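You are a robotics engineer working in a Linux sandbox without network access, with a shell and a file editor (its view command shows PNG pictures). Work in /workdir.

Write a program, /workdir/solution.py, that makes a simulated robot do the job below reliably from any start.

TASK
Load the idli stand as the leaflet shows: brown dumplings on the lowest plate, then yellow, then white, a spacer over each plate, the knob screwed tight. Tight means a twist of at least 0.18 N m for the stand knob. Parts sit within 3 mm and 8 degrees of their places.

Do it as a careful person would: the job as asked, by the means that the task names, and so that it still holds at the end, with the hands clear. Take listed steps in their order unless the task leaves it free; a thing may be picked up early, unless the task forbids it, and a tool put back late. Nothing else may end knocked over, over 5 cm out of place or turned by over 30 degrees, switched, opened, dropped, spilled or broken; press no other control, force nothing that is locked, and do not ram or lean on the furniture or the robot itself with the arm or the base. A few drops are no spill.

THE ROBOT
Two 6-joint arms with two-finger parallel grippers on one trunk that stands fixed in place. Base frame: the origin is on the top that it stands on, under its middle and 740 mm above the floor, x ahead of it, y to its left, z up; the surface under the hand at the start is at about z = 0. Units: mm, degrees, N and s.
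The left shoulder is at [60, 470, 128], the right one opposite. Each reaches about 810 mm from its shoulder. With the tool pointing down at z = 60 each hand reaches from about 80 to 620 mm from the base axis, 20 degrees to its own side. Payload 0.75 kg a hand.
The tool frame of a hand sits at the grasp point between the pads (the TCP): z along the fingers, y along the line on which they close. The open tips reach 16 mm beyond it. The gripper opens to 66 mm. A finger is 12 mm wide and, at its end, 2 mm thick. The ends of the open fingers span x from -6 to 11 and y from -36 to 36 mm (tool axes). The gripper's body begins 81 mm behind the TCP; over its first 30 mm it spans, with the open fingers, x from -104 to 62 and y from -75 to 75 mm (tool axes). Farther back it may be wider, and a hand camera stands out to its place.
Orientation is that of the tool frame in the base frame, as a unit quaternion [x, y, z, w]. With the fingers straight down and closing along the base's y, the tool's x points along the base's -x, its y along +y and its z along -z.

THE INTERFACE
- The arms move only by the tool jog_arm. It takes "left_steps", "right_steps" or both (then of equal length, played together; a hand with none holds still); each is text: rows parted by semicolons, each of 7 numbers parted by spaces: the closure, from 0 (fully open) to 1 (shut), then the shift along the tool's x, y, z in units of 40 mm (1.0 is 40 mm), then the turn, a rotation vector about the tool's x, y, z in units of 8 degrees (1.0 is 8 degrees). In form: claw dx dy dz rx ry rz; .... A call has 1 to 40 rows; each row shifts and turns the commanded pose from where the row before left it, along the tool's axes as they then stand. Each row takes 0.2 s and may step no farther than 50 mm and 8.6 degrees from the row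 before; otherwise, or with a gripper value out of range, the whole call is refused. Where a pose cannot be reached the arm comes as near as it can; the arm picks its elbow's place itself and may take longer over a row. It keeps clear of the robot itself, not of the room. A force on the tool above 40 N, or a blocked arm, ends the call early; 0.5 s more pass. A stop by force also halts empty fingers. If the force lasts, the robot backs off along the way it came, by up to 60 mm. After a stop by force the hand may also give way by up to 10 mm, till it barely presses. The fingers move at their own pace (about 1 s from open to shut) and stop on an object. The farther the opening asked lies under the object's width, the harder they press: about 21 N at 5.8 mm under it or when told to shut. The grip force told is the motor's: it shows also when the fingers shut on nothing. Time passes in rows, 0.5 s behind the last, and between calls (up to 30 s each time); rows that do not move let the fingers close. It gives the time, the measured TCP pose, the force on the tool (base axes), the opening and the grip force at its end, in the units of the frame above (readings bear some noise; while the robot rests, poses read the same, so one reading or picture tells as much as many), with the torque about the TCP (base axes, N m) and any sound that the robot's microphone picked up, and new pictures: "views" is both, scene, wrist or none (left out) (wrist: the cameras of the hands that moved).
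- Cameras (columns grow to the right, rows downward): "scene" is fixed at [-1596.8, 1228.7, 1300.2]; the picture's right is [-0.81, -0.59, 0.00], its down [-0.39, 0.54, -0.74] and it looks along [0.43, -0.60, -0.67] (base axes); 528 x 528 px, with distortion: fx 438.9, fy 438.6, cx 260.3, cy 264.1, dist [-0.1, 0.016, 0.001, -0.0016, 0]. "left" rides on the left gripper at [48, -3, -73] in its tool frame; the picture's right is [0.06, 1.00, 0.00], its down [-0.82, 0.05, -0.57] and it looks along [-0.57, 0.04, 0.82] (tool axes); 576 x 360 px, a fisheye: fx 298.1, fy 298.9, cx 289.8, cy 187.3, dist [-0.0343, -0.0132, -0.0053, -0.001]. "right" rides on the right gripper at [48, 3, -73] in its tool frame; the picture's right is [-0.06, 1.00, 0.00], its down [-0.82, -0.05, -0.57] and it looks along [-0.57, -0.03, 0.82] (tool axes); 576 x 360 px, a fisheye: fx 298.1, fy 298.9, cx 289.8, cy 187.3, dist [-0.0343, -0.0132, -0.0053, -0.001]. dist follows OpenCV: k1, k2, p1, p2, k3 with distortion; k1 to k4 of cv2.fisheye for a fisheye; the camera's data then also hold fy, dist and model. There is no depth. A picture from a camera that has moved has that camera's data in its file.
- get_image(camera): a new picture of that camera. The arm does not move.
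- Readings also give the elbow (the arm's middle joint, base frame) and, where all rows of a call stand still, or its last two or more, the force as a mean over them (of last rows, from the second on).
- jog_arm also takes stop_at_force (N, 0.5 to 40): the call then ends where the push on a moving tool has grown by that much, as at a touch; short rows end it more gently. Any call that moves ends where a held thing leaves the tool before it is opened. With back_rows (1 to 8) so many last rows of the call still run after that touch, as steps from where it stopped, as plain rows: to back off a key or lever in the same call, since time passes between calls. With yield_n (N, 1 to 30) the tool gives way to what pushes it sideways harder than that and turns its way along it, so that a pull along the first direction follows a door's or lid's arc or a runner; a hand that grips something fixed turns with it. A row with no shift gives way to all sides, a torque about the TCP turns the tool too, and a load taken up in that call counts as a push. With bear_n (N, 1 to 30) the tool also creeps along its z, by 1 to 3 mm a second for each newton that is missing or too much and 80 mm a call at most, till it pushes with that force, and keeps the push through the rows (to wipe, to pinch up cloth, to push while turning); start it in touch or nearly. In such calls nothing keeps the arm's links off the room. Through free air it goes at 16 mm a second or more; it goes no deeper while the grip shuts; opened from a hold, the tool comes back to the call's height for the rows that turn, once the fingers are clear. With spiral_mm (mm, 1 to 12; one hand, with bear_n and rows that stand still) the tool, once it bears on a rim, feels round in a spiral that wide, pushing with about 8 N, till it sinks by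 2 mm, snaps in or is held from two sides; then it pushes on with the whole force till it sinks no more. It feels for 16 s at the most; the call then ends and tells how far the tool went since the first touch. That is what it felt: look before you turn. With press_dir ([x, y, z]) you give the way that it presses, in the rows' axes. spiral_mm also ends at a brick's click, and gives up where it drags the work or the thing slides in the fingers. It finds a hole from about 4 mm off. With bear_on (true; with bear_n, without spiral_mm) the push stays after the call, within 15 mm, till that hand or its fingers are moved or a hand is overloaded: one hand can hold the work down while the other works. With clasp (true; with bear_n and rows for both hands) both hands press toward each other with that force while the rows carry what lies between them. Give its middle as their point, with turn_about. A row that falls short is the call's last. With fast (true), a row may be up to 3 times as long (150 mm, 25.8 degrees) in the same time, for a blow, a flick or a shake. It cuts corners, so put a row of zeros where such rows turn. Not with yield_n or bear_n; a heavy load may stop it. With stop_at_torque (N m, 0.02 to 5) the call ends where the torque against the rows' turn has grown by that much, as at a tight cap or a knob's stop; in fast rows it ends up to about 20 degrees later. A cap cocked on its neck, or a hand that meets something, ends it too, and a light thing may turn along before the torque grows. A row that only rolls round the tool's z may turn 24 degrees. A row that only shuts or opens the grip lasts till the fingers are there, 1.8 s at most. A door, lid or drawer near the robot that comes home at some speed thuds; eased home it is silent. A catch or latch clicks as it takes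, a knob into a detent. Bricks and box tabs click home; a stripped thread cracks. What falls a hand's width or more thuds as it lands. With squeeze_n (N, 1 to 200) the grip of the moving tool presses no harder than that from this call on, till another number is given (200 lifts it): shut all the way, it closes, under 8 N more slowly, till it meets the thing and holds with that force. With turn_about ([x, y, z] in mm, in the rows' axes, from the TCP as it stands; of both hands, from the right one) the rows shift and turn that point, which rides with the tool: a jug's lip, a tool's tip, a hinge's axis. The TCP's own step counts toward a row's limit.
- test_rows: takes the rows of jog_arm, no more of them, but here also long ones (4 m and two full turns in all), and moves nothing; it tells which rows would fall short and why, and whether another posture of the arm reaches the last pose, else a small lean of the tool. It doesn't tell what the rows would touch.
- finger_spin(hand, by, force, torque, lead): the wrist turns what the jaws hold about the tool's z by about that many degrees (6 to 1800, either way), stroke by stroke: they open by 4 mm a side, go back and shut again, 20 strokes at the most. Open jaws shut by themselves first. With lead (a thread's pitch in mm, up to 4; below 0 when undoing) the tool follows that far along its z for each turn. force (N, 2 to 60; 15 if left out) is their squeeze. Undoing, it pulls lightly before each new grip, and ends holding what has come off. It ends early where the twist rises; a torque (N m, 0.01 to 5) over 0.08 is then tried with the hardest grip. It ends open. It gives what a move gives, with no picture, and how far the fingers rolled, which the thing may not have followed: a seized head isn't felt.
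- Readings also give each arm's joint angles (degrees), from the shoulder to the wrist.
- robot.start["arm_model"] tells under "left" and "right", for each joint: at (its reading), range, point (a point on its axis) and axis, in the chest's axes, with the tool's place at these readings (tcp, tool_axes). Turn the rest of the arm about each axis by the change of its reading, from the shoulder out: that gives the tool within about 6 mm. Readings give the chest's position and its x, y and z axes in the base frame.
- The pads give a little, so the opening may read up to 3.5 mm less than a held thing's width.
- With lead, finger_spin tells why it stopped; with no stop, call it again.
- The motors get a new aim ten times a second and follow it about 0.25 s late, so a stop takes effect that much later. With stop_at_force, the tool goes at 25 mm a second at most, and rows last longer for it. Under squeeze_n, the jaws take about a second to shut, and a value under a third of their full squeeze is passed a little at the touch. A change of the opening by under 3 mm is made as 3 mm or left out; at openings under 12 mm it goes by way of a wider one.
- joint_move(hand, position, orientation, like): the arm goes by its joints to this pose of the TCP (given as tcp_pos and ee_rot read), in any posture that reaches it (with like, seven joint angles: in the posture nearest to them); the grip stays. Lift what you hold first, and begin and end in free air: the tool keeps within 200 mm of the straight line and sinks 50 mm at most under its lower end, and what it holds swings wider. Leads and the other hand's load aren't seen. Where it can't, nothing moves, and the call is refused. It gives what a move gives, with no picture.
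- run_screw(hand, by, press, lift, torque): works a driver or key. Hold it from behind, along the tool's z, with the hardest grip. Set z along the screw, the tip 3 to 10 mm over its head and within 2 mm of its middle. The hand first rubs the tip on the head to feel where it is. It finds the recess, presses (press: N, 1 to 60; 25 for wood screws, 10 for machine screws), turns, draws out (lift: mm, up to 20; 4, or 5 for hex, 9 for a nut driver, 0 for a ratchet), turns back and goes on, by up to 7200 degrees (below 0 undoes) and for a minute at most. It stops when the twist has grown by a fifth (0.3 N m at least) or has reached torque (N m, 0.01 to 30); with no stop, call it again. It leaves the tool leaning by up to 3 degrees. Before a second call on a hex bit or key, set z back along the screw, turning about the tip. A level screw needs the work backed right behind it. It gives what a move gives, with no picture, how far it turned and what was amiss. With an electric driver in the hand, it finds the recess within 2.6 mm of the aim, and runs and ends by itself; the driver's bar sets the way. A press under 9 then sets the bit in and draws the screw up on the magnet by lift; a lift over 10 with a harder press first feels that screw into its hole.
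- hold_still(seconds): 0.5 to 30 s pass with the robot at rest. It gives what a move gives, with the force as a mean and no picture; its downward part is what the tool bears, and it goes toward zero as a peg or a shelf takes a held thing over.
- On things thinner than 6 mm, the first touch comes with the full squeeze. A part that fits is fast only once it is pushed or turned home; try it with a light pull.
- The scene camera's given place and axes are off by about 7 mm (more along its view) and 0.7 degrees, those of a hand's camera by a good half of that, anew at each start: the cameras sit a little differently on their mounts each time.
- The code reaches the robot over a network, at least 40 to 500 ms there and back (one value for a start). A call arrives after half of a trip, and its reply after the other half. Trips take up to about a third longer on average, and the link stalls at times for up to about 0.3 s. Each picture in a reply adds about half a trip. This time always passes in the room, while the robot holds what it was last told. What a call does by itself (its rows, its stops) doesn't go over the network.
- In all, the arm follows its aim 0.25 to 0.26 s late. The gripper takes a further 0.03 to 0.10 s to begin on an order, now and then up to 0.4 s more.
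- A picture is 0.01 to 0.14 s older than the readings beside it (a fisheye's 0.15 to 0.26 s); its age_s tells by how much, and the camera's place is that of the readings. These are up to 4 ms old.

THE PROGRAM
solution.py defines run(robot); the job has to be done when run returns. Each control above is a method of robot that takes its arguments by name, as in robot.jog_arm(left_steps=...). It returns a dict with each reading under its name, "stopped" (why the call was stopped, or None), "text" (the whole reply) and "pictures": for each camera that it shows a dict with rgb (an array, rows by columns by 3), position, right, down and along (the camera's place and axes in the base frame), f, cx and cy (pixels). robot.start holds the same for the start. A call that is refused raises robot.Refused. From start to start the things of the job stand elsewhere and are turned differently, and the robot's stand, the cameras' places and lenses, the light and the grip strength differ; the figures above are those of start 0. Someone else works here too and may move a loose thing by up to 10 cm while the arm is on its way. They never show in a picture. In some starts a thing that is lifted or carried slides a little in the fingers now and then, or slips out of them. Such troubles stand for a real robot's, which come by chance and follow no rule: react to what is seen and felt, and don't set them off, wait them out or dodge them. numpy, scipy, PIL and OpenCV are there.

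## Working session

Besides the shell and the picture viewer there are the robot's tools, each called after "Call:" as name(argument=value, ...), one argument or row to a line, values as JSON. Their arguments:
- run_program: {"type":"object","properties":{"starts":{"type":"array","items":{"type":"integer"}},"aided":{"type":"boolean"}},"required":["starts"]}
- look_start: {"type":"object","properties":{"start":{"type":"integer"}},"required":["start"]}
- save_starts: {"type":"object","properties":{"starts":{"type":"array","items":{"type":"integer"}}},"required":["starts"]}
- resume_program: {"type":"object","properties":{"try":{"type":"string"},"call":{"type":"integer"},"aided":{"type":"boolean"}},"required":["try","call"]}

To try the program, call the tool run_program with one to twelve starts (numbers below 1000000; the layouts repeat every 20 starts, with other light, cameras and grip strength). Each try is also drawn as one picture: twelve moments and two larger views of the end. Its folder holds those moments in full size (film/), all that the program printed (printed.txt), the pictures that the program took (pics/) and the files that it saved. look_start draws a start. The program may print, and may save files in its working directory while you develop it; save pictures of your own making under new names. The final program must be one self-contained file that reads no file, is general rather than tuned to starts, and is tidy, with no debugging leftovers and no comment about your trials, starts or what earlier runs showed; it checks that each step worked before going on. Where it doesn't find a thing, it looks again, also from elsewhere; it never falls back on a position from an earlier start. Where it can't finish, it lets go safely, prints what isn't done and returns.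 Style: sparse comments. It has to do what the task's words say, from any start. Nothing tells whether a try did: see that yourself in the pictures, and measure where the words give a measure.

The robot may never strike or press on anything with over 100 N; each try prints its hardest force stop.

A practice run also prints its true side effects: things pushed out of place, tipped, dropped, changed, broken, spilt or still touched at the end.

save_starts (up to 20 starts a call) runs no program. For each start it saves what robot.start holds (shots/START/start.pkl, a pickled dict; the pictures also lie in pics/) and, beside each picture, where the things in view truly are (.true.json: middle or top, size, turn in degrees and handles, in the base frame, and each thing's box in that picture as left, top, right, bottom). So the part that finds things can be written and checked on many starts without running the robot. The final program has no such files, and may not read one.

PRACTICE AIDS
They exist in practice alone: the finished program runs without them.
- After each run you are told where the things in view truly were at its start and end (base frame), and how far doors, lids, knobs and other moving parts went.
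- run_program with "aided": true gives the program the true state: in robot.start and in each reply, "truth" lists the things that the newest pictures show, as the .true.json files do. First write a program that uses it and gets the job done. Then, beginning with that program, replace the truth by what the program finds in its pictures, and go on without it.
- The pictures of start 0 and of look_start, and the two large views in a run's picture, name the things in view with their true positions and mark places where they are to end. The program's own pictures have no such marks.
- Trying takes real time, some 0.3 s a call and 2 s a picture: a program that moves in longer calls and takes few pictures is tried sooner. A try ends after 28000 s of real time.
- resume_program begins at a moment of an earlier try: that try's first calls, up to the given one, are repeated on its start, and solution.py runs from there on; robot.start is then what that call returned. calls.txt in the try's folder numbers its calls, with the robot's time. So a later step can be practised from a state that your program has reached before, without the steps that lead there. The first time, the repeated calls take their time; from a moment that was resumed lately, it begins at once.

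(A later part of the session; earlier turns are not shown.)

```bash
cd /workdir; ls runs/045_start303 runs/045_start306; ls runs/045_start303/pics | wc -l; cat dev/t18.py; cat dev/show.sh dev/ev.sh dev/res.sh dev/mk.sh
```

```text
runs/045_start303:
calls.txt
film
film.png
pics
printed.txt
solution.py

runs/045_start306:
calls.txt
film
film.png
pics
printed.txt
solution.py
342
from lib import *
run=sys.argv[1]; calls=[int(a) for a in sys.argv[2:]]
log=pickle.load(open(f'/workdir/runs/{run}/log.pkl','rb'))
arms,V,log=replay(run,log[0][2].get('errors'))
mont([v.rgb for v in V if v.call in calls],3 if len(calls)>4 else 2,'m',0.8 if len(calls)>4 else 1)
#!/bin/bash
grep -v -e ' route ' /workdir/runs/$1/dbg.txt | sed 's/np.float64//g; s/array//g; s/  */ /g; s/\[ /[/g; s/ \]/]/g' | sed "s, \.00\?\b,,g" | cut -c1-${2:-190}
#!/bin/bash
./show.sh $1 ${2:-170} | grep -E "INJECT|SETBACK|examine|stand up|HALT|no view|Traceback|Error|poor|draw short" | awk '{k=$3 $4 $5 $6 $7 $8; if(k==last && $3=="SETBACK"){n++} else {if(n) print "   x" n; n=0; print}; last=k} END{if(n) print "   x" n}'
#!/bin/bash
# res.sh RUN CALL 'python code using job'
cd /workdir; python3 - "$@" <<'P'
import sys,pickle,base64
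run,call=sys.argv[1],int(sys.argv[2]); code=sys.argv[3] if len(sys.argv)>3 else 'job.work(); job.retire()'
blob=base64.b64encode(pickle.load(open(f'runs/{run}/snaps.pkl','rb'))[call]).decode()
body='\n'.join('    '+l for l in code.split('\n'))
open('dev/xr.py','w').write(f'def _go(r):\n    job = restore(r, "{blob}", {call})\n{body}\ndef run(robot): dev_run(robot, _go)\n')
P
dev/mk.sh xr
#!/bin/bash
cd /workdir; cat src/*.py dev/rec.py dev/$1.py > solution.py; python3 -m py_compile solution.py && echo built $1
```

View /workdir/runs/045_start303/film.png

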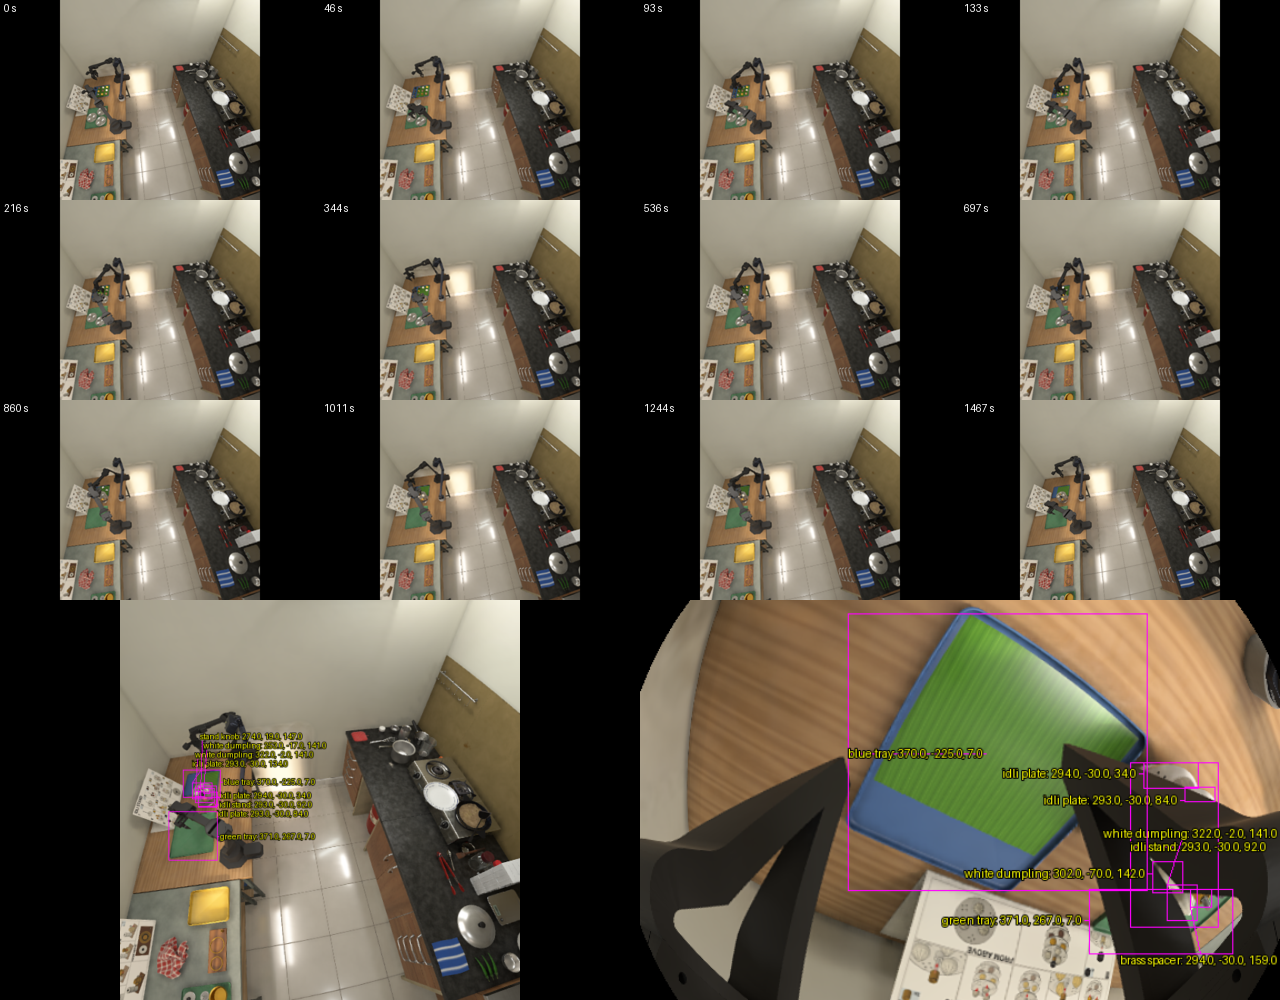

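View /workdir/runs/045_start306/film.png

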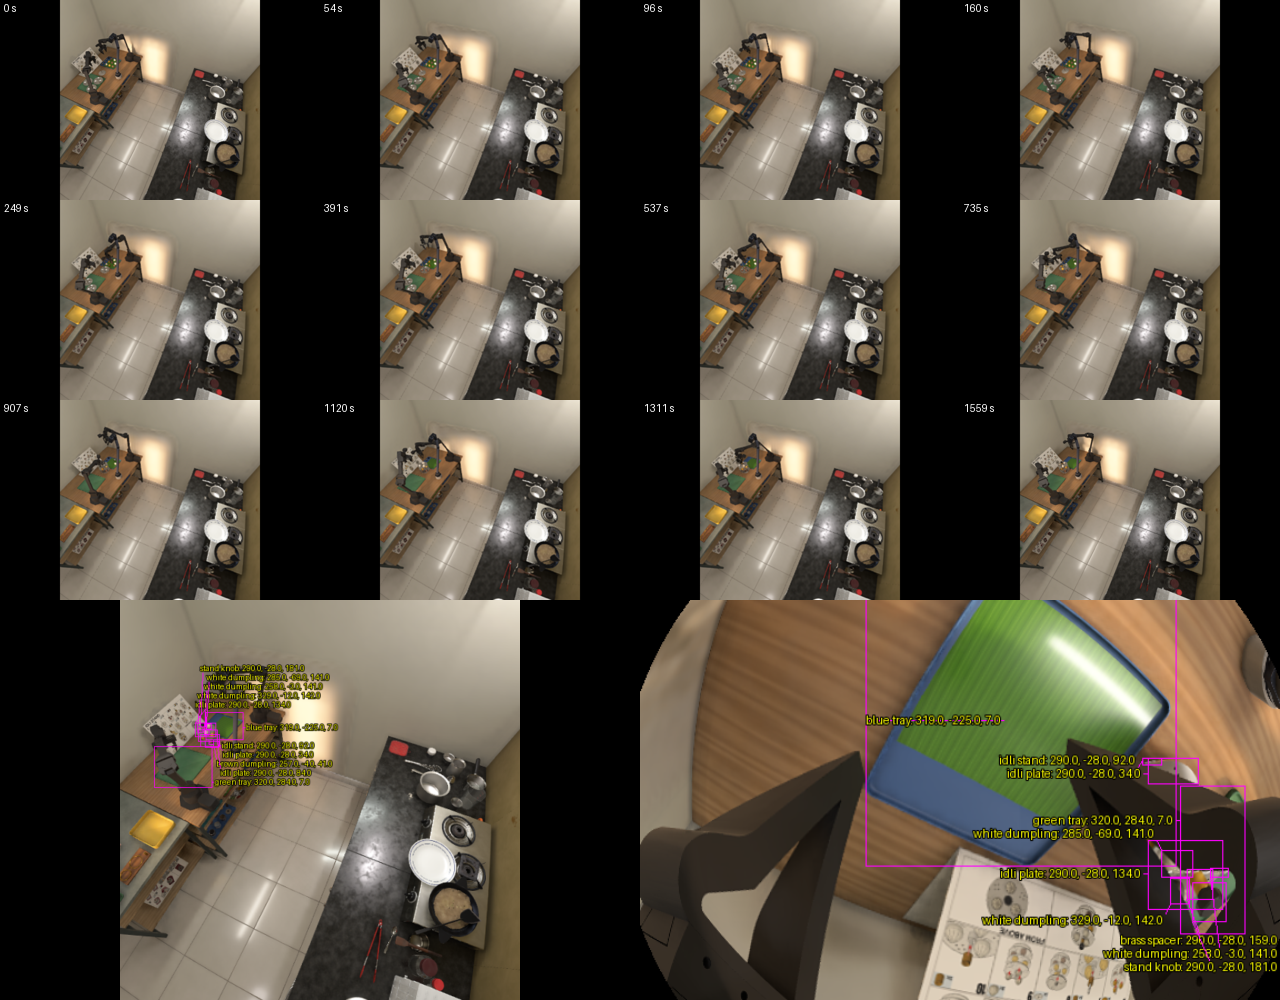

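```bash
cd /workdir && cat src/g_hold.py src/i_hand.py src/f_plan.py
```

```text
# ---------------------------------------------------------------- holding things

# Height of the pads above the thing's foot, openings for taking and leaving it, widths that mean it is held,
# squeeze, length of the straight way in and out, and the pitches to choose from.
Grip = namedtuple("Grip", "height wide loose least most squeeze approach pitches")
GRIP = {
    "plate": Grip(23, 42, 34, 14, 21, 200, 65, [42, 45, 38, 33]),
    "hub": Grip(26, 34, 28, 14, 21, 200, 55, [30, 25, 35]),
    "dumpling": Grip(16, 56, 47, 28, 40, 4, 65, [0, -5, 5, -10, 10, -15, 15, -21, 22, -27, 29, 36]),
    "spacer": Grip(15, 42, 32, 15, 22, 200, 65, [33, 38, 30]),
    "knob": Grip(16, 52, 46, 25, 35, 200, 40, [0]),
    "stand": Grip(130, 48, 40, 4, 11, 200, 65, [35, 42, 28]),
}
POST = {"plate": [(76, 12), (9, 28)], "dumpling": [(18.5, 22), (12, 31), (4, 37)], "spacer": [(9.5, 22)], "knob": [(16, 23)],
        "stand": [(60, 3), (10, 20), (4, ROD_TOP)]}
PAD = np.array([2.7, 0.0, 9.0])


def ahead(stance, distance):
    """The stance moved along the fingers."""
    stance = np.array(stance, float)
    stance[..., :3] += distance * facing(stance[..., 3], stance[..., 4])[..., 2]
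    return stance


def grasp_at(thing, heading, pitch):
    heading, pitch = np.broadcast_arrays(np.asarray(heading, float), np.asarray(pitch, float))
    point = thing.middle if thing.lying else thing.at(GRIP[thing.kind].height * UP)
    point[2] = max(point[2], thing.floor + 11)
    pad = PAD * [thing.kind != "knob", 1, 1]
    return np.concatenate([point - facing(heading, pitch) @ pad, heading[..., None], pitch[..., None]], -1)


def posts_of(thing):
    if thing.lying or thing.doubtful and thing.kind in SMALL:
        return [(*thing.middle[:2], 19, thing.middle[2] + 20)]
    return [(*thing.p[:2], radius, thing.p[2] + top) for radius, top in POST[thing.kind]]


class Hold:
    """How a thing sits in the fingers."""

    def __init__(self, arm, thing):
        self.arm, self.kind, self.taken = arm, thing.kind, thing
        self.note(thing)
        pad = self.p + GRIP[self.kind].height * self.R[:, 2]
        if self.kind != "dumpling":
            self.R = rotvec(np.cross(self.R[:, 2], unit(self.R[:, 2] * [1, 0, 1]))) @ self.R
        self.p = pad * [1, 0, 1] - GRIP[self.kind].height * self.R[:, 2]

    def note(self, thing):
        p, R = self.arm.pose()
        self.p, self.R = R.T @ (thing.p - p), R.T @ thing.R

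    def thing(self):
        p, R = self.arm.pose()
        return Thing(self.kind, p + R @ self.p, R @ self.R)

    @property
    def firm(self):
        return GRIP[self.kind].least < self.arm.width < GRIP[self.kind].most

    @property
    def load(self):
        return self.p + np.vstack([circle(radius, z, 14) for radius, top in POST[self.kind] for z in (0, top)]) @ self.R.T

    def resting(self, place, heading, pitch):
        """The stance in which the thing rests on a place, whichever way up this pitch brings it."""
        R = facing(heading, pitch)
        thing = Thing(self.kind, R @ self.p, R @ self.R)
        return np.r_[place - [*thing.middle[:2], thing.floor], heading, pitch]

    def stance(self, p, heading):
        """The stance in which the thing stands upright at p."""
        pitch = np.degrees(np.arctan2(-self.R[0, 2], -self.R[2, 2]))
        return np.r_[p - facing(heading, pitch) @ self.p, heading, pitch]

    def measure(self):
        """See how the thing sits now; gives the view."""
        view = self.arm.look()
        if not self.firm:
            raise Trouble("the %s is not in the fingers" % self.kind)
        thing, pad, none = self.thing(), view.tool_p + view.tool_R @ PAD, np.zeros(3)
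        y = view.tool_R[:, 1]
        spin, tip, sink = np.r_[none, thing.R[:, 2]], np.r_[none, y], np.r_[-UP, none]
        spread, slips = [np.r_[0.6 * y, none], 1.2 * sink], [0 * spin, 4 * sink]
        if self.kind in ("plate", "dumpling"):
            spread.append(np.r_[(1.5 if self.kind == "plate" else 0.4) * np.cross(y, UP), none])
        if self.kind in ("plate", "spacer"):
            spread.append(2 * tip)
            slips += [7 * tip, -7 * tip]
        if self.kind in ("plate", "knob"):
            spread.append(4 * spin)
            slips += [angle * spin for angle in (-18, -9, 9, 18)]
        fits = [fit_outline(view, shifted(thing, slip, pad), spread, pivot=pad) for slip in slips]
        p, R = self.p, self.R  # dev
        thing = max(fits, key=lambda fit: fit.score + (0.05 if self.kind == "dumpling" else 0.02) * (fit is fits[0]))
        self.note(thing)
        dbg('inhand', self.kind, self.p - p, np.degrees(Rotation.from_matrix(self.R @ R.T).as_rotvec()), thing.score, fits[0].score, tr(thing))
        return view


# ---------------------------------------------------------------- taking and leaving

TIPPING = np.array([-46, -38, -20, 0, 20, 38, 45, 52])
CLEAR_HEIGHT = 220.0


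class Hands(Bench):
    """Picks things up, sets them down, stands fallen ones up and gets the hands free after a setback."""

    def refind(self, view, thing):
        """A thing as a close view shows it, or None. A dumpling that shows poorly is also looked at from the sides."""
        spread = [2, 2, 0, 0, 0, 2 if thing.kind == "plate" else 8 * (thing.kind == "knob" or thing.lying)]
        found = fit_outline(view.hide(self.screens(thing)), thing, spread)
        if thing.kind == "dumpling" and 0.25 < found.score < 0.58:
            dbg('poor', found.p - thing.p, found.score, tr(found))
            stance = view.arm.stance()
            found = fit_outline(self.look_round(thing) or view, thing, spread)
            self.travel(view.arm, stance, view.width)
        dbg('refind', thing.kind, found.p - thing.p, found.score, found.seen, tr(found))
        return found if found.score > 0.45 else None

    def review(self, view, thing):
        """Take a thing's place from the last view before the grip, and make sure that nothing has been put beside it."""
        if thing.kind == "stand":
            rod = fit_outline(view, thing, [1.5, 1.5, 0, 0, 0, 0], [lathe((100, 4), (ROD_TOP, 4))])
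            dbg('rod', rod.p - thing.p, rod.score)
            if rod.score < 0.5:
                raise Trouble("the stand is not where it was")
            return
        found = self.refind(view, thing)
        if not found or norm(found.p - thing.p) > 7:
            self.doubt(thing, "is not where it was")
        thing.p[:2], thing.R = found.p[:2], found.R
        for kind in SMALL if thing.kind in SMALL else ():
            for other in self.strangers(view, kind):
                if norm(other.p - thing.p) < 90:
                    self.doubt(other, "beside it is new there")

    def grasp(self, arm, thing, stance):
        grip, opening = GRIP[thing.kind], arm.width
        arm.go(stance, 90)
        arm.settle(1.0)
        arm.grip(0, grip.squeeze)
        dbg('shut', arm.width, arm.miss())
        if not grip.least < arm.width < grip.most:
            arm.grip(opening)
            self.doubt(thing, "was missed by the fingers")
        self.forget(thing)
        arm.hold = Hold(arm, thing)

    def take(self, arm, thing, heading, pitch, lift=45.0):
        grip = GRIP[thing.kind]
        self.travel(arm, ahead(grasp_at(thing, heading, pitch), -65), grip.loose if 15 < self.off_axis(thing.p) < 76 else grip.wide)
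        self.review(arm.look(), thing)
        grasp = grasp_at(thing, heading, pitch)
        self.misses.append((thing.middle, heading))
        self.grasp(arm, thing, grasp)
        arm.go(grasp + lift * RAISE, 80)
        arm.learn(np.abs(arm.way) > 0.9, 0.6)
        if thing.kind != "stand":
            arm.hold.measure()
        self.misses.pop()

    def fetch(self, arm, thing, target, rise, lift=45.0):
        """Pick a thing up in a grip that suits the target; gives the heading for setting it down."""
        heading, then, pitch = self.choose(arm, thing, target, rise)
        if thing.kind == "knob":
            heading += wrap(thing.yaw + 22.5 - heading, 45)
        self.take(arm, thing, heading, pitch, lift)
        return then

    def draw(self, arm, end):
        """Move straight toward a stance, as far as there is room."""
        stances = np.linspace(arm.stance(), end, 15)
        gaps = self.room(arm).clearance(arm, arm.joints(stances), hand_points(arm.width, arm.hold.load if arm.hold else None))
        count = np.argmin(np.r_[gaps[1:] > min(gaps[0], 4) - 2.5, False])
        dbg('draw short', count, gaps) if count < 14 else None
        if count:
            arm.go(stances[count], 80)
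            arm.learn(np.abs(arm.way) > 0.9, 0.5)

    def leave(self, arm, things, p=None):
        """Let the held thing join these things, upright at p or else in doubt, and draw the fingers back."""
        thing, now, grip = arm.hold.taken, arm.hold.thing(), GRIP[arm.hold.kind]
        dbg('leave', thing.kind, now.p - (0 if p is None else p), 'miss', arm.miss(), tr(now))
        thing.p, thing.R = (now.p, now.R) if p is None else (np.array(p, float), turn(2, np.radians(now.yaw)))
        thing.doubtful = p is None
        arm.grip(grip.loose)
        arm.hold = None
        things.append(thing)
        self.draw(arm, ahead(arm.stance(), -grip.approach))

    def set_down(self, arm, place, heading, pitch):
        self.travel(arm, arm.hold.resting(place, heading, pitch) + 30 * RAISE)
        arm.hold.measure()
        arm.go(arm.hold.resting(place, heading, pitch) + 1.5 * RAISE, 45)
        arm.settle(1.5, 1.5)
        self.leave(arm, self.loose)

    def set_stand(self, place, heading):
        arm = self.right
        arm.go(arm.hold.stance(place + 20 * UP, heading), 70)
        arm.settle(2.0)
        arm.go(arm.hold.stance(place - 5 * UP, heading), 30)
        self.leave(arm, self.stack, place)

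    def vacancies(self, arm, thing, pitches):
        """The places on the tray that have fallen free, and the merits of the grips there."""
        kinds = [thing.kind] + ["dumpling"] * (thing.kind in SMALL)
        places = [Thing(thing.kind, place.p) for place in self.places if place.kind in kinds]
        others = np.array([post for other in self.loose + self.stack if other is not thing for post in posts_of(other)])
        radius = POST[thing.kind][0][0] + 3
        places = [place for place in places if (norm(others[:, :2] - place.p[:2], axis=1) - others[:, 2]).min() > radius]
        if not places:
            raise Trouble("there is no free place for the %s" % thing.kind)
        return [place.p for place in places], np.array([self.merits(arm, place, [thing], 35, pitches) for place in places])

    def threaded(self, hold):
        p = hold.thing().p
        return self.off_axis(p) < 14 and p[2] < ROD_TOP

    def put_back(self, arm):
        hold = arm.hold
        if hold.kind == "stand":
            self.set_stand(hold.taken.p, arm.stance()[3])
            return
        if self.threaded(hold):
            arm.go(hold.stance(self.axis(ROD_TOP + 18), arm.stance()[3]), 60)
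        pitch = np.clip(wrap(hold.stance(UP, 0)[4]), TIPPING[0], TIPPING[-1])
        places, merits = self.vacancies(arm, hold.taken, [pitch])
        k, _, j = best(merits - np.abs(HEADINGS - arm.stance()[3]) / 60)
        if not np.isfinite(merits.max()):
            raise Trouble("the %s can't be put back" % hold.kind)
        self.set_down(arm, places[k], HEADINGS[j], pitch)

    def stand_up(self, thing):
        """Turn a fallen thing up by taking it from one side and leaving it from the other, or first lay it where that can be done."""
        arm = self.right
        take = self.merits(arm, thing, [thing], 45, TIPPING)
        places, put = self.vacancies(arm, thing, TIPPING)
        off = thing.lean - HEADINGS
        square = np.abs(wrap(off, 180)) < 2.6
        swing = np.cos(np.radians(off))[:, None] * (TIPPING - TIPPING[:, None])[:, None]
        rest = np.abs(thing.tilt - 90 * (thing.tilt > 150) - swing)
        able = square[:, None] & (rest < (33 if thing.kind == "dumpling" else 16))
        total = np.where(able, take[..., None] + put.max((0, 2)) - rest, -np.inf)
        if np.isfinite(total.max()):
            first, i, second = best(total)
            k, j = best(put[:, second] - np.abs(HEADINGS - HEADINGS[i]) / 120)
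        else:
            leans = np.arange(0, 360, 5)
            forward_, backward = (np.abs(wrap(HEADINGS - leans[:, None] - half)) < 1 for half in (0, 180))
            later = np.maximum(np.where(forward_, put[:, :1], -np.inf), np.where(backward, put[:, -1:], -np.inf)).max(2)
            later = later[:, np.round((off[:, None] + HEADINGS) / 5).astype(int) % len(leans)]
            take = take - np.where(square, 0, 5 if thing.kind == "dumpling" else np.inf)
            total = take[:, :, None] + put[:, :, None] + later[:, None] - np.abs(HEADINGS - HEADINGS[:, None]) / 120
            k, first, i, j = best(total)
            second = first
        dbg('stand up', thing.kind, thing.tilt, thing.lean, total.max(), HEADINGS[i], TIPPING[first], places[k], HEADINGS[j], TIPPING[second])
        if not np.isfinite(total.max()):
            raise Trouble("the fallen %s can't be taken" % thing.kind)
        self.take(arm, thing, HEADINGS[i], TIPPING[first])
        self.set_down(arm, places[k], HEADINGS[j], TIPPING[second])

    def recover(self):
        """Get both hands empty and above everything."""
        for arm in (self.right, self.left):
            arm.note(self.robot.hold_still(seconds=1.0))
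            if arm.hold and not arm.hold.firm:
                print("The %s slipped out of the fingers." % arm.hold.kind)
                self.hints[arm.hold.kind], arm.hold = arm.hold.thing().p, None
            if arm.hold:
                self.put_back(arm)
            elif arm.closure == 1 and arm.width > 4:
                arm.grip(arm.width + 14)
            if arm.stance()[2] < CLEAR_HEIGHT - 5:
                self.draw(arm, arm.stance() + (CLEAR_HEIGHT - arm.stance()[2]) * RAISE)

    def retire(self):
        """Park the hands; what one still holds is lowered as far as there is room and let go."""
        for arm in (self.right, self.left):
            with suppress(Trouble, self.robot.Refused):
                self.travel(arm, np.r_[PARK[arm.side][:4], arm.stance()[4] if arm.hold else 0])
            if arm.hold:
                with suppress(Trouble, self.robot.Refused):
                    self.draw(arm, arm.stance() - arm.hold.thing().floor * RAISE)
                with suppress(Trouble, self.robot.Refused):
                    self.leave(arm, self.loose)


# ---------------------------------------------------------------- paths

def box(xs, ys, zs, spacing=14.0):
    """Points on the faces of a box."""
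    axes = [np.linspace(a, b, int(np.ceil((b - a) / spacing)) + 1) for a, b in (xs, ys, zs)]
    points = np.stack(np.meshgrid(*axes), -1).reshape(-1, 3)
    return points[((points == points.min(0)) | (points == points.max(0))).any(1)]


BODY = np.vstack([box((-22, 22), (-75, 75), (-105, -81)), box((-35, 32), (-36, 36), (-135, -95), 24),
                  box((42, 62), (-12, 12), (-83, -63)), box((-104, -36), (-21, 21), (-150, -102), 17),
                  box((-32, 32), (-42, 42), (-235, -150), 32)])
JAW = np.vstack([box(xs, ys, (z, z), 12) for z, xs, ys in [
    (16, (-3, 8), (0, 2)), (6, (-6, 10), (1, 7)), (-6, (-10, 13), (2, 13)), (-18, (-14, 16), (3, 19)),
    (-30, (-18, 19), (4, 24)), (-43, (-23, 27), (5, 29)), (-56, (-28, 27), (6, 30)), (-70, (-22, 22), (5, 32))]])
RIGHT_WALL, FAR_WALL = -595.0, 640.0
PLUMB = np.array([1, 1, 1, 1, 0])
HAND_BALLS = np.array([(0, 0, -10), (0, 0, -90), (-70, 0, -125), (0, 0, -160)], float)
BALL_RADII = np.array([48, 82, 48, 58] + [50] * 7)


def hand_points(opening, load=None):
    jaw = JAW + [0, opening / 2, 0]
    return np.vstack([BODY, jaw, jaw * [1, -1, 1]] + ([] if load is None else [load]))


def balls(arm, q):
    """Middles of the balls that cover the hand and the forearm."""
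    p, R, elbow, wrist = forward(arm.side, np.atleast_2d(q))
    forearm = wrist[:, None] + np.linspace(0, 1, 7)[:, None] * (elbow - wrist)[:, None]
    return np.concatenate([p[:, None] + HAND_BALLS @ np.swapaxes(R, 1, 2), forearm], 1)


class Room:
    """What a hand must keep clear of: upright posts (x, y, radius, top), the leaning leaflet, the walls and the other arm."""

    def __init__(self, posts, leaflet, other):
        self.posts, self.leaflet = np.array(posts, float).reshape(-1, 4), leaflet
        self.other = balls(other, other.q)

    def clearance(self, arm, q, hand, floor=0.0):
        q = np.atleast_2d(q)
        p, R = arm.pose(q)
        elbow, wrist = forward(arm.side, q)[2:]
        forearm = wrist[:, None] + np.linspace(0, 1, 16)[:, None] * (elbow - wrist)[:, None] - 50 * UP
        x, y, z = np.moveaxis(np.concatenate([p[:, None] + hand @ np.swapaxes(R, 1, 2), forearm], 1), -1, 0).astype(np.float32)
        leaflet = np.maximum(0.93 * (self.leaflet + 0.38 * z - x), np.maximum(z - 270, np.abs(y) - 330))
        apart = norm(balls(arm, q)[:, :, None] - self.other, axis=-1) - BALL_RADII - BALL_RADII[:, None]
        upper_arm = SHOULDER[arm.side][1] + (300 * np.sin(q[:, 1] - 0.2) - 20) * np.sin(q[:, 0]) - 45 * np.cos(q[:, 0])
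        walls = np.min([y.min(1) - RIGHT_WALL, 2 * (upper_arm - RIGHT_WALL), FAR_WALL - x.max(1)], 0)
        gap = np.min([(z - floor).min(1), leaflet.min(1), walls, apart.min((1, 2)), 8 * joint_room(q) + 11], 0)
        lowest = z.min(1)
        for px, py, radius, top in self.posts:
            near = (lowest < top + 40) & (np.hypot(p[:, 0] - px, p[:, 1] - py) < radius + (160 if top < 60 else 500))
            if near.any():
                gap[near] = np.minimum(gap[near], np.maximum(np.hypot(x[near] - px, y[near] - py) - radius, z[near] - top).min(1))
        for barred in arm.barred:
            gap = np.minimum(gap, np.degrees(np.abs(q - barred)[:, :5].max(1)))
        return np.minimum(gap, 40)

    def route(self, arm, start, goal, hand, margin=13.0):
        """Stances from start to goal that keep the margin, or near the ends as much of it as these have."""
        ends = self.clearance(arm, arm.joints([start, goal]), hand)
        scale = np.array([1, 1, 1.2, 2, 2])
        dice = np.random.default_rng(1)

        def free(a, b):
            q = arm.line(a, b)
            if np.abs(np.diff(q, axis=0)).max() > 0.25:
                return False
            p = np.linspace(a, b, len(q))[:, :3]
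            need = np.minimum(margin, np.minimum(*(gap + 0.08 * norm(p - end[:3], axis=1) for gap, end in zip(ends, (start, goal)))) - 2)
            need = np.maximum(need, np.minimum(ends[0] - 2 + 0.5 * norm(p - start[:3], axis=1), min(3, ends[1] - 2)))
            return all((self.clearance(arm, q[k::3], hand) >= need[k::3]).all() for k in range(min(3, len(q))))

        def shortened(path):
            done = [0]
            while done[-1] < len(path) - 1:
                done.append(next(k for k in range(len(path) - 1, done[-1], -1) if k == done[-1] + 1 or free(path[done[-1]], path[k])))
            return [path[k] for k in done]

        if ends[1] < -2:
            return None
        options = [[start, goal]]
        for z in (max(start[2], goal[2]), 95, 130, 170, 215, 245):
            up, down = (np.r_[s[:2], max(s[2], z), s[3:]] for s in (start, goal))
            options += [[start, up, goal], [start, down, goal], [start, up, down, goal], [start, up * PLUMB, down * PLUMB, goal]]
        for a in range(0, 360, 45):
            options += [[start, end + np.r_[90 * level(a), 0, 0], goal] for end in (start, goal)]
        for path in sorted(options, key=lambda s: norm(np.diff(s, axis=0) * scale, axis=1).sum()):
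            if all(free(a, b) for a, b in zip(path, path[1:])):
                return [s for k, s in enumerate(path) if k == 0 or norm(s - path[k - 1]) > 0.1]
        trees = [[start]], [[goal]]
        for count in range(900):
            grown, other = trees[count % 2], trees[1 - count % 2]
            aim = start + dice.uniform(-0.2, 1.2) * (goal - start) + dice.normal(size=5) * [90, 90, 45, 30, 7] + [0, 0, 35, 0, 0]
            branch = min(grown, key=lambda path: norm((path[-1] - aim) * scale))
            aim = branch[-1] + (aim - branch[-1]) * min(1, dice.uniform(25, 90) / norm((aim - branch[-1]) * scale))
            if free(branch[-1], aim):
                grown.append(branch + [aim])
                meet = min(other, key=lambda path: norm((path[-1] - aim) * scale))
                if free(aim, meet[-1]):
                    path = grown[-1] + meet[::-1]
                    return shortened(path[::-1] if count % 2 else path)
        return None
```

```bash
cd /workdir && cat src/h_scene.py
```

```text
# ---------------------------------------------------------------- the bench

ROBOT = [(0, 0, 58, 100), (0, 0, 28, 900), *((x, y, 75, 190) for x, y, _ in SHOULDER.values())]
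PARK = {"left": np.array([250.0, 330, 250, -35, 0]), "right": np.array([270.0, -330, 250, 35, 0])}
SEEN_BY = {"left": ("finger", "plate", "stand"), "right": ("finger", "plate", "stand", "dumpling", "spacer", "knob")}
NEEDED = {"stand": 1, "plate": 3, "brown": 3, "yellow": 3, "white": 3, "spacer": 3, "knob": 1}
SHADES = {"brown": np.array([4.62, 0.25, -0.22]), "yellow": np.array([4.93, 0.21, -0.84]), "white": np.array([5.32, 0.03, -0.11])}
HEADINGS = np.arange(-220.0, 221.0, 5.0)


def best(values):
    return np.unravel_index(values.argmax(), values.shape)


class Bench:
    """What is known of the things on the bench, and the ways to look at them and to move among them."""

    def __init__(self, robot):
        self.robot = robot
        self.left, self.right = Arm(robot, "left"), Arm(robot, "right")
        self.loose, self.stack, self.views, self.places, self.dismissed, self.misses = [], [], [], [], [], []
        self.hints, self.leaflet, self.cast, self.bias, self.yaw = {}, 465.0, np.zeros(3), None, 0.0
        self.dice = np.random.default_rng(2)

    def all(self, kind):
        return [thing for thing in self.loose if thing.kind == kind]

    def name(self, thing):
        """A dumpling's colour, or the kind of another thing."""
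        if thing.kind != "dumpling":
            return thing.kind
        return min(SHADES, key=lambda name: norm((SHADES[name] + self.cast - thing.shade) * [0.25, 1, 0.6]))

    def surplus(self, name):
        return sum(self.name(thing) == name for thing in self.loose + self.stack) - NEEDED[name]

    @property
    def top(self):
        """The highest plate on the stand, or the bare stand."""
        return [thing for thing in self.stack if thing.kind in ("stand", "plate")][-1]

    @property
    def filling(self):
        """The dumplings in the highest plate's wells."""
        return [thing for thing in self.stack[self.stack.index(self.top):] if thing.kind == "dumpling"]

    def screens(self, thing):
        """The parts on the rod that may hide a dumpling on the top plate."""
        above = self.stack[self.stack.index(self.top):] if thing.kind == "dumpling" and self.stack else []
        return [part for part in above if part.kind in ("spacer", "knob")]

    def axis(self, z):
        return np.r_[self.stack[0].p[:2], z]

    def off_axis(self, p):
        return norm(p - self.axis(p[2])) if self.stack else np.inf

    def other(self, arm):
        return self.left if arm is self.right else self.right

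    def arm_for(self, kind):
        return self.left if kind == "plate" else self.right

    def forget(self, thing):
        self.hints[thing.kind] = thing.p.copy()
        for things in (self.loose, self.stack):
            if thing in things:
                things.remove(thing)

    def doubt(self, thing, reason):
        """Mark a thing for a close look and break off the step."""
        self.forget(thing)
        self.loose.append(thing)
        thing.doubtful, thing.troubles = True, thing.troubles + 1
        raise Trouble("the %s %s" % (thing.kind, reason))

    # Moving

    def room(self, arm, without=()):
        posts = [post for thing in self.loose + self.stack if thing not in without for post in posts_of(thing)]
        if not self.stack and not self.all("stand") and not self.right.hold:
            posts.append((340, -30, 190, ROD_TOP))
        return Room(posts + ROBOT, self.leaflet, self.other(arm))

    def travel(self, arm, goal, opening=None):
        """Go to a stance by a free way; the fingers close before it, or open after it."""
        if opening is not None and arm.width > opening + 2:
            arm.grip(opening)
        room, hand = self.room(arm), hand_points(arm.width, arm.hold.load if arm.hold else None)
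        route = room.route(arm, arm.stance(), np.array(goal, float), hand)
        if route is None:
            raise Trouble("there is no free way for the %s hand" % arm.side)
        dbg('route', arm.side, len(route), np.array(goal))
        for start, end in zip(route, route[1:]):
            gap = room.clearance(arm, arm.line(start, end), hand).min()
            arm.go(end, np.clip(7 * gap, 80, 150 if arm.hold else 200))
        if opening is not None and arm.width < opening - 2:
            arm.grip(opening)

    def viewpoint(self, arm, target, heading, pitch, distance):
        """The free stance nearest to the wish from which the target shows in the open part of the picture."""
        changes = [0, -15, 15, -35, 35], [0, 6, -6, 12, 20, 30, 40], [0, 25, 50, 90, 140, -30, -70], [0, 7, 14, -7]
        grid = np.stack(np.meshgrid(*changes), -1).reshape(-1, 4)
        grid = grid[np.argsort(np.abs(grid) @ [1 / 15, 1 / 6, 1 / 25, 1 / 8])]
        heading += bearing(target - SHOULDER[arm.side])
        headings, pitches, distances, slants = (grid + [heading, pitch, distance, 21]).T
        offsets = distances[:, None] * turn(1, np.radians(-slants))[..., 2] + [48, 0, -73]
        stances = np.c_[target - np.einsum("nij,nj->ni", facing(headings, pitches), offsets), headings, pitches]
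        room, hand = self.room(arm), hand_points(FULL_OPEN)
        for stance in stances[(joint_room(arm.joints(stances)) > 1.5) & (stances[:, 2] > target[2] + 75)]:
            if room.clearance(arm, arm.joints(stance), hand)[0] > 22:
                return stance
        raise Trouble("there is no place for the %s hand to look from" % arm.side)

    def look_at(self, arm, target, heading, pitch, distance):
        """A view of the target, or None. The heading counts from the line between the shoulder and the target."""
        try:
            self.travel(arm, self.viewpoint(arm, np.array(target, float), heading, pitch, distance), FULL_OPEN)
        except Trouble:
            dbg('no view', arm.side, np.array(target), heading, pitch, distance)
            return None
        return arm.look()

    def merits(self, arm, thing, without, rise, pitches=None):
        """How well each pitch and heading suits a grip on a thing that is also to be raised. A grip that has failed counts less."""
        grip = GRIP[thing.kind]
        pitches = np.array(grip.pitches if pitches is None else pitches)
        grasps = grasp_at(thing, HEADINGS, pitches[:, None]).reshape(-1, 5)
        raised = grasps + rise * RAISE
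        if rise > 60:
            grasps[:, 2] = np.maximum(grasps[:, 2], ROD_TOP - 100)
        q = arm.joints(np.array([grasps, ahead(grasps, -grip.approach), raised]))
        fit = (joint_room(q) > 0).all(0) & (np.abs(np.diff(q, axis=0)) < 1.3).all((0, 2))
        fit &= np.abs(grasps[:, 3] - np.degrees(q[0, :, 0])) < 175
        room = self.room(arm, without)
        tall = room.posts[:, 3] > thing.floor + (15 if thing.kind in SMALL else 11)
        room.posts = room.posts[tall & (norm(room.posts[:, :2] - thing.p[:2], axis=1) < 360)]
        merit = np.full(len(grasps), -np.inf)
        if fit.any():
            gap = np.min([room.clearance(arm, angles[fit], hand_points(grip.wide - 6), floor=-10) for angles in q], 0)
            swing, _, bend, twist, wrist, roll = np.abs(np.moveaxis(np.degrees(q[:, fit]), -1, 0))
            strain = np.maximum([swing - 64, np.abs(bend - 82) - 54, 30 - wrist], 0).sum(0) / 5 + twist / 40 + roll / 90
            merit[fit] = np.where(gap > 6, np.minimum(gap, 16) - strain.max(0), -np.inf)
        for p, heading in self.misses:
            merit -= 8 * (norm(p - thing.middle) < 25) * np.cos(np.radians(grasps[:, 3] - heading))**2
        return merit.reshape(-1, len(HEADINGS)) - 0.2 * np.arange(len(pitches))[:, None]

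    def choose(self, arm, thing, target, rise):
        """Headings for taking a thing and for setting it at the target, and the pitch for both."""
        take, put = (self.merits(arm, at, [thing] + self.stack[:int(self.off_axis(at.p) < 5)], height)
                     for at, height in ((thing, 45), (target, rise)))
        total = take[:, :, None] + put[:, None, :]
        twist = HEADINGS - HEADINGS[:, None]
        if thing.kind in ("plate", "stand"):
            total[:, np.abs(wrap(twist + thing.yaw - target.yaw, 120 if thing.kind == "plate" else 720)) > 2.6] = -np.inf
        k, i, j = best(total - np.abs(twist) / 120)
        dbg('choose', arm.side, thing.kind, take[k, i], put[k, j], HEADINGS[i], HEADINGS[j], GRIP[thing.kind].pitches[k])
        if not np.isfinite(total[k, i, j]):
            raise Trouble("the %s hand has no good grip on the %s" % (arm.side, thing.kind))
        return HEADINGS[i], HEADINGS[j], GRIP[thing.kind].pitches[k]

    # Finding the loose things

    def survey(self):
        """Look over the bench from many places, which also tells the arms' errors."""
        calibration = Calibration([self.left, self.right])

        def study(arm, target, heading, pitch, distance):
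            view = self.look_at(arm, target, heading, pitch, distance)
            if view:
                self.views.append(view)
                calibration.study(view, 27, SEEN_BY[arm.side])
                calibration.solve()
                self.loose = calibration.believed(1)

        for arm in (self.left, self.right):
            arm.follow(np.linspace(arm.q, arm.joints(PARK[arm.side]), 30)[1:], 200)
            arm.learn(np.abs(arm.way) > 0.9, 0.6)
        study(self.left, (270, 310, 16), 27, -20, 320)
        study(self.left, (340, 180, 16), -4, -15, 320)
        study(self.left, (330, -20, 0), 0, 5, 320)
        plates = sorted((t.p for t in self.all("plate")), key=lambda p: p[1]) or [(320, 250, 4)]
        for k, heading, pitch in ((0, -15, 30), (0, -60, -20), (1, 25, 20), (2, 75, 0), (2, -40, -25)):
            study(self.left, plates[k % len(plates)], heading, pitch, 185)
        self.travel(self.left, PARK["left"])
        study(self.right, (290, -290, 20), -38, -20, 320)
        study(self.right, (400, -270, 20), -30, -15, 300)
        middle = np.median([t.p for t in self.all("dumpling")] or [(310, -275, 4)], 0)
        for shift, heading, pitch in (((110, -30, 0), -92, -5), ((20, 50, 0), -24, 0), ((100, 0, 0), 34, 15), ((90, -20, 0), 70, -20)):
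            study(self.right, middle + shift, heading, pitch, 200)
        study(self.right, (280, 140, 0), 10, 20, 300)
        study(self.right, (330, -20, 0), 6, 5, 310)
        calibration.marks, calibration.sightings = [], []
        for view in self.views:
            view.update()
            calibration.study(view, 8, SEEN_BY[view.arm.side])
        calibration.solve()
        self.loose = calibration.believed(2)
        self.stack = self.all("stand")
        self.loose = [t for t in self.loose if t.kind != "stand"]
        self.loose = [t for t in self.loose if t.kind != "dumpling" or all(norm(t.p - k.p) > 20 for k in self.all("knob"))]
        self.leaflet = np.median([t.p[0] for t in self.all("spacer")] or [420]) + 45
        self.cast = np.median([t.shade - SHADES[self.name(t)] for t in self.all("dumpling")] or [self.cast], 0)
        self.places = [Thing(t.kind, t.p) for t in self.loose]
        self.prune(self.views)

    def prune(self, views):
        """Where too many things of a sort are known, forget those whose places now show empty."""
        for thing in list(self.loose):
            if self.surplus(self.name(thing)) > 0:
                fits = [fit_outline(view, thing, [1.5, 1.5, 0, 0, 0, 0]) for view in views
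                        if view.arm is self.arm_for(thing.kind) and norm(view.p - thing.p) < 330]
                scores = [fit.score for fit in fits if fit.seen > 0.8]
                dbg('prune', thing.kind, thing.p, np.array(scores))
                if scores and scores[-1] < 0.4:
                    self.forget(thing)

    def strangers(self, view, kind):
        """What may be things of this kind that are not known yet, on the top plate or on the bench."""
        found = []
        plates = [thing for thing in self.stack if thing.kind == "plate"]
        if plates and kind in SMALL:
            found = [t for t in suspects(view, kind, self.top.p[2] + 5) if 15 < self.off_axis(t.p) < 76]
        for thing in suspects(view, kind, TRAY_FLOOR):
            ray = (thing.middle - view.p) / (thing.middle - view.p)[2]
            hidden = any(self.off_axis(view.p + ray * (plate.p[2] + SHEET - view.p[2])) < 76 for plate in plates)
            if not hidden and (thing.p[0] < self.leaflet or abs(thing.p[1]) > 330):
                found.append(thing)
        known = [t.middle for t in self.loose + self.stack + self.dismissed if (t.kind in SMALL) == (kind in SMALL)]
        return [t for t in found if all(norm(np.cross(p - view.p, unit(t.middle - view.p))) > 20 for p in known)]

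    def look_round(self, thing, sides=((0, -8), (-55, 12), (55, 12))):
        arm, start = self.arm_for(thing.kind), self.dice.uniform(-15, 15)
        views = [self.look_at(arm, thing.middle, start + heading, pitch, 190) for heading, pitch in sides]
        return [view.hide(self.screens(thing)) for view in views if view]

    def examine(self, thing):
        """Look at a doubtful thing from several sides; note how it stands or lies, or forget it."""
        views = self.look_round(thing)
        found = len(views) > 1 and (plate_pose if thing.kind == "plate" else small_pose)(views, thing)
        if found and found.lying and thing.kind == "dumpling":
            views += self.look_round(found, ((115, 20), (-115, 20)))
            found = small_pose(views, found) or found
        dbg('examine', thing.kind, thing.p, len(views), *([found.p, found.floor, found.tilt, found.lean, found.score, found.shade, tr(found)] if found else []))
        others = [other for other in self.loose + self.stack if other is not thing]
        if not found or found.floor < -8 or any(norm(found.middle - other.middle) < 12 for other in others):
            self.forget(thing)
            self.dismissed.append(thing)
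            return False
        thing.p, thing.R, thing.shade, thing.doubtful = found.p, found.R, found.shade, False
        self.prune(views)
        return True

    def search(self, kind):
        """Look for a missing thing, first where it was last known and then farther round."""
        arm, self.dismissed = self.arm_for(kind), []
        usual = {"plate": (300, 250, 0), "stand": (340, -30, 0)}.get(kind, (330, -240, 0))
        hint = self.hints.get(kind, np.array(usual)) * [1, 1, 0]
        for k, spot in enumerate(hint + np.vstack([np.zeros((2, 3)), circle(110, 0, 6), circle(220, 0, 9)])):
            spot = np.r_[np.clip(spot[0], 140, self.leaflet), spot[1], self.top.p[2] if self.off_axis(spot) < 76 else 10]
            view = self.look_at(arm, spot, (-35, 40)[k % 2] + self.dice.uniform(-15, 15), -8, 270)
            for thing in self.strangers(view, kind)[:4] if view else []:
                if kind == "stand":
                    self.stack = [thing]
                    return
                self.loose.append(thing)
                thing.doubtful = True
                if self.examine(thing):
                    return
        raise Trouble("a %s is not to be found" % kind)

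    def bare(self, points):
        """Whether most pictures show at these points the colour that the table has round the stand."""
        ring = np.vstack([values[seen, 1:] for values, seen in (view.sample(self.axis(0) + circle(72)) for view in self.views)])
        samples = [view.sample(points) for view in self.views]
        votes = sum(seen * np.where(norm(values[..., 1:] - np.median(ring, 0), axis=-1) < 0.3, 1, -1) for values, seen in samples)
        return (votes > 0) | (norm(points - self.axis(0), axis=-1) < 66)

    # Keeping track of the stand

    def sight(self, view):
        """The top plate or the bare stand as a view shows it, or None."""
        top = self.top
        z, radius, part = (2, 60, OUTLINE["stand"][0]) if top.kind == "stand" else (SHEET, 76, circle(76, SHEET, 96))
        found = fit_outline(view, top, [2, 2, 0, 0, 0, 0], [part])
        if found.score < 0.7:
            for middle, _ in round_things(view, top.p[2] + z, radius, False, 0.25)[:4]:
                if norm((middle - top.p)[:2]) < 125 and abs(tint(view, middle + circle(0.75 * radius))[1]) < 0.25:
                    other = fit_outline(view, Thing(top.kind, middle - z * UP, top.R), [2, 2, 0, 0, 0, 0], [part])
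                    found = other if other.score > found.score + 0.1 else found
        holes = top.kind == "plate" and fit_holes(view, found)
        if not holes and (found.score < 0.55 or found.seen < 0.3):
            dbg('no sight', view.arm.side, found.score, found.seen)
            return None
        if top.kind == "plate":
            start = Thing("plate", [*(holes or found).p[:2], top.p[2]], turn(2, np.radians((holes or found).yaw)))
            found = fit_outline(view, start, [1, 1, 0, 1.2, 1.2, 1])
        dbg('sight', view.arm.side, top.kind, found.p - top.p, found.score, found.seen, found.yaw, holes and int(holes.score), holes and holes.p[2] - top.p[2], tr(found))
        return found

    def adopt(self, found):
        """Take the stand's place from a sighting of its top. If it has been moved far, all of it has turned alike."""
        top, shift = self.top, (found.at(14 * UP) - self.axis(0))[:2]
        if norm(shift) > 8:
            self.yaw += found.yaw - top.yaw
        for p in [thing.p for thing in self.stack] + [p for p in self.hints.values() if self.off_axis(p) < 30]:
            p[:2] += shift
        top.p, top.R = found.p, found.R
        for dumpling in self.filling:
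            dumpling.p, dumpling.R = top.at(WELLS[dumpling.well]), top.R

    def note_top(self, view):
        """Take the stand's place from a view, if that shows it."""
        found = self.sight(view)
        if found:
            self.adopt(found)
        return bool(found)

    def locate(self, arm):
        """Look at the stand from close by and note where it is; gives the view."""
        for heading, pitch, distance in ((0, 0, 240), (-35, 0, 320), (35, -10, 340)):
            view = self.look_at(arm, self.top.p, heading, pitch, distance)
            if view and self.note_top(view):
                return view
        if len(self.stack) == 1:
            self.forget(self.stack[0])
        raise Trouble("the stand is not to be seen")

    def stand_by(self, arm):
        """Put an idle hand out of the way, where it has the stand in view."""
        stance = self.viewpoint(arm, self.top.p, 0, 22, 480)
        if norm(stance - arm.stance()) > 25:
            self.travel(arm, stance, FULL_OPEN)

    def glance(self, arm):
        """Look at the stand from afar, and follow it if it has been moved."""
        self.stand_by(arm)
        seen = self.sight(arm.look())
        if seen and norm(seen.p - self.top.p) > 8:
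            self.adopt(seen)

    def prepare(self, arm):
        """Locate the stand for the working hand, and note how differently the idle hand sees it; gives the close view."""
        self.stand_by(self.other(arm))
        view = self.locate(arm)
        seen = self.sight(self.other(arm).look())
        self.bias = seen.p - self.top.p if seen and norm(seen.p - self.top.p) < 15 else None
        return view

    def watch(self, arm):
        """Follow the stand with the idle hand's camera; gives how far it has moved."""
        found = self.bias is not None and self.sight(arm.look())
        moved = norm(found.p - self.bias - self.top.p) if found else 0.0
        if moved > 3:
            self.adopt(Thing(found.kind, found.p - self.bias, found.R))
        return moved
```

```bash
cd /workdir && head -5 runs/045_start303/calls.txt | cut -c1-300; cat runs/045_start303/printed.txt | head; ls runs/045_start303/pics | tail -90 | grep png | tr '\n' ' '; cat runs/045_start303/pics/$(ls runs/045_start303/pics | grep json | tail -1)
```

```text
1 3.0 s jog_arm
2 5.4 s jog_arm
3 7.6 s jog_arm
4 9.1 s hold_still
5 9.5 s get_image
Setback: the knob was missed by the fingers
Setback: the knob is not on the rod
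Setback: the fallen knob can't be taken
Setback: the fallen knob can't be taken
Setback: the fallen knob can't be taken
Setback: the fallen knob can't be taken
Setback: the fallen knob can't be taken
Setback: the fallen knob can't be taken
Setback: the fallen knob can't be taken
Setback: the fallen knob can't be taken
669_right.png 676_right.png 680_right.png 682_left.png 691_right.png 694_left.png 700_right.png 702_left.png 709_right.png 711_left.png 722_right.png 724_left.png 737_right.png 739_left.png 745_right.png 747_left.png 756_right.png 758_left.png 769_right.png 771_left.png 785_right.png 789_right.png 794_left.png 798_right.png 801_right.png 804_right.png 807_right.png 810_right.png 814_right.png 817_right.png 821_left.png 825_left.png 829_left.png 833_left.png 837_left.png 841_left.png 846_left.png 850_left.png 854_left.png 858_left.png 862_left.png 866_left.png 870_left.png 874_left.png 878_left.png {"position": [154.1, 266.9, 473.0], "right": [0.9105, 0.4133, -0.0162], "down": [0.2254, -0.4629, 0.8573], "along": [0.3468, -0.7842, -0.5145], "f": 298.1, "cx": 289.8, "cy": 187.3, "fy": 298.9, "dist": [-0.0343, -0.0132, -0.0053, -0.001], "model": "fisheye", "age_s": 0.199}
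```

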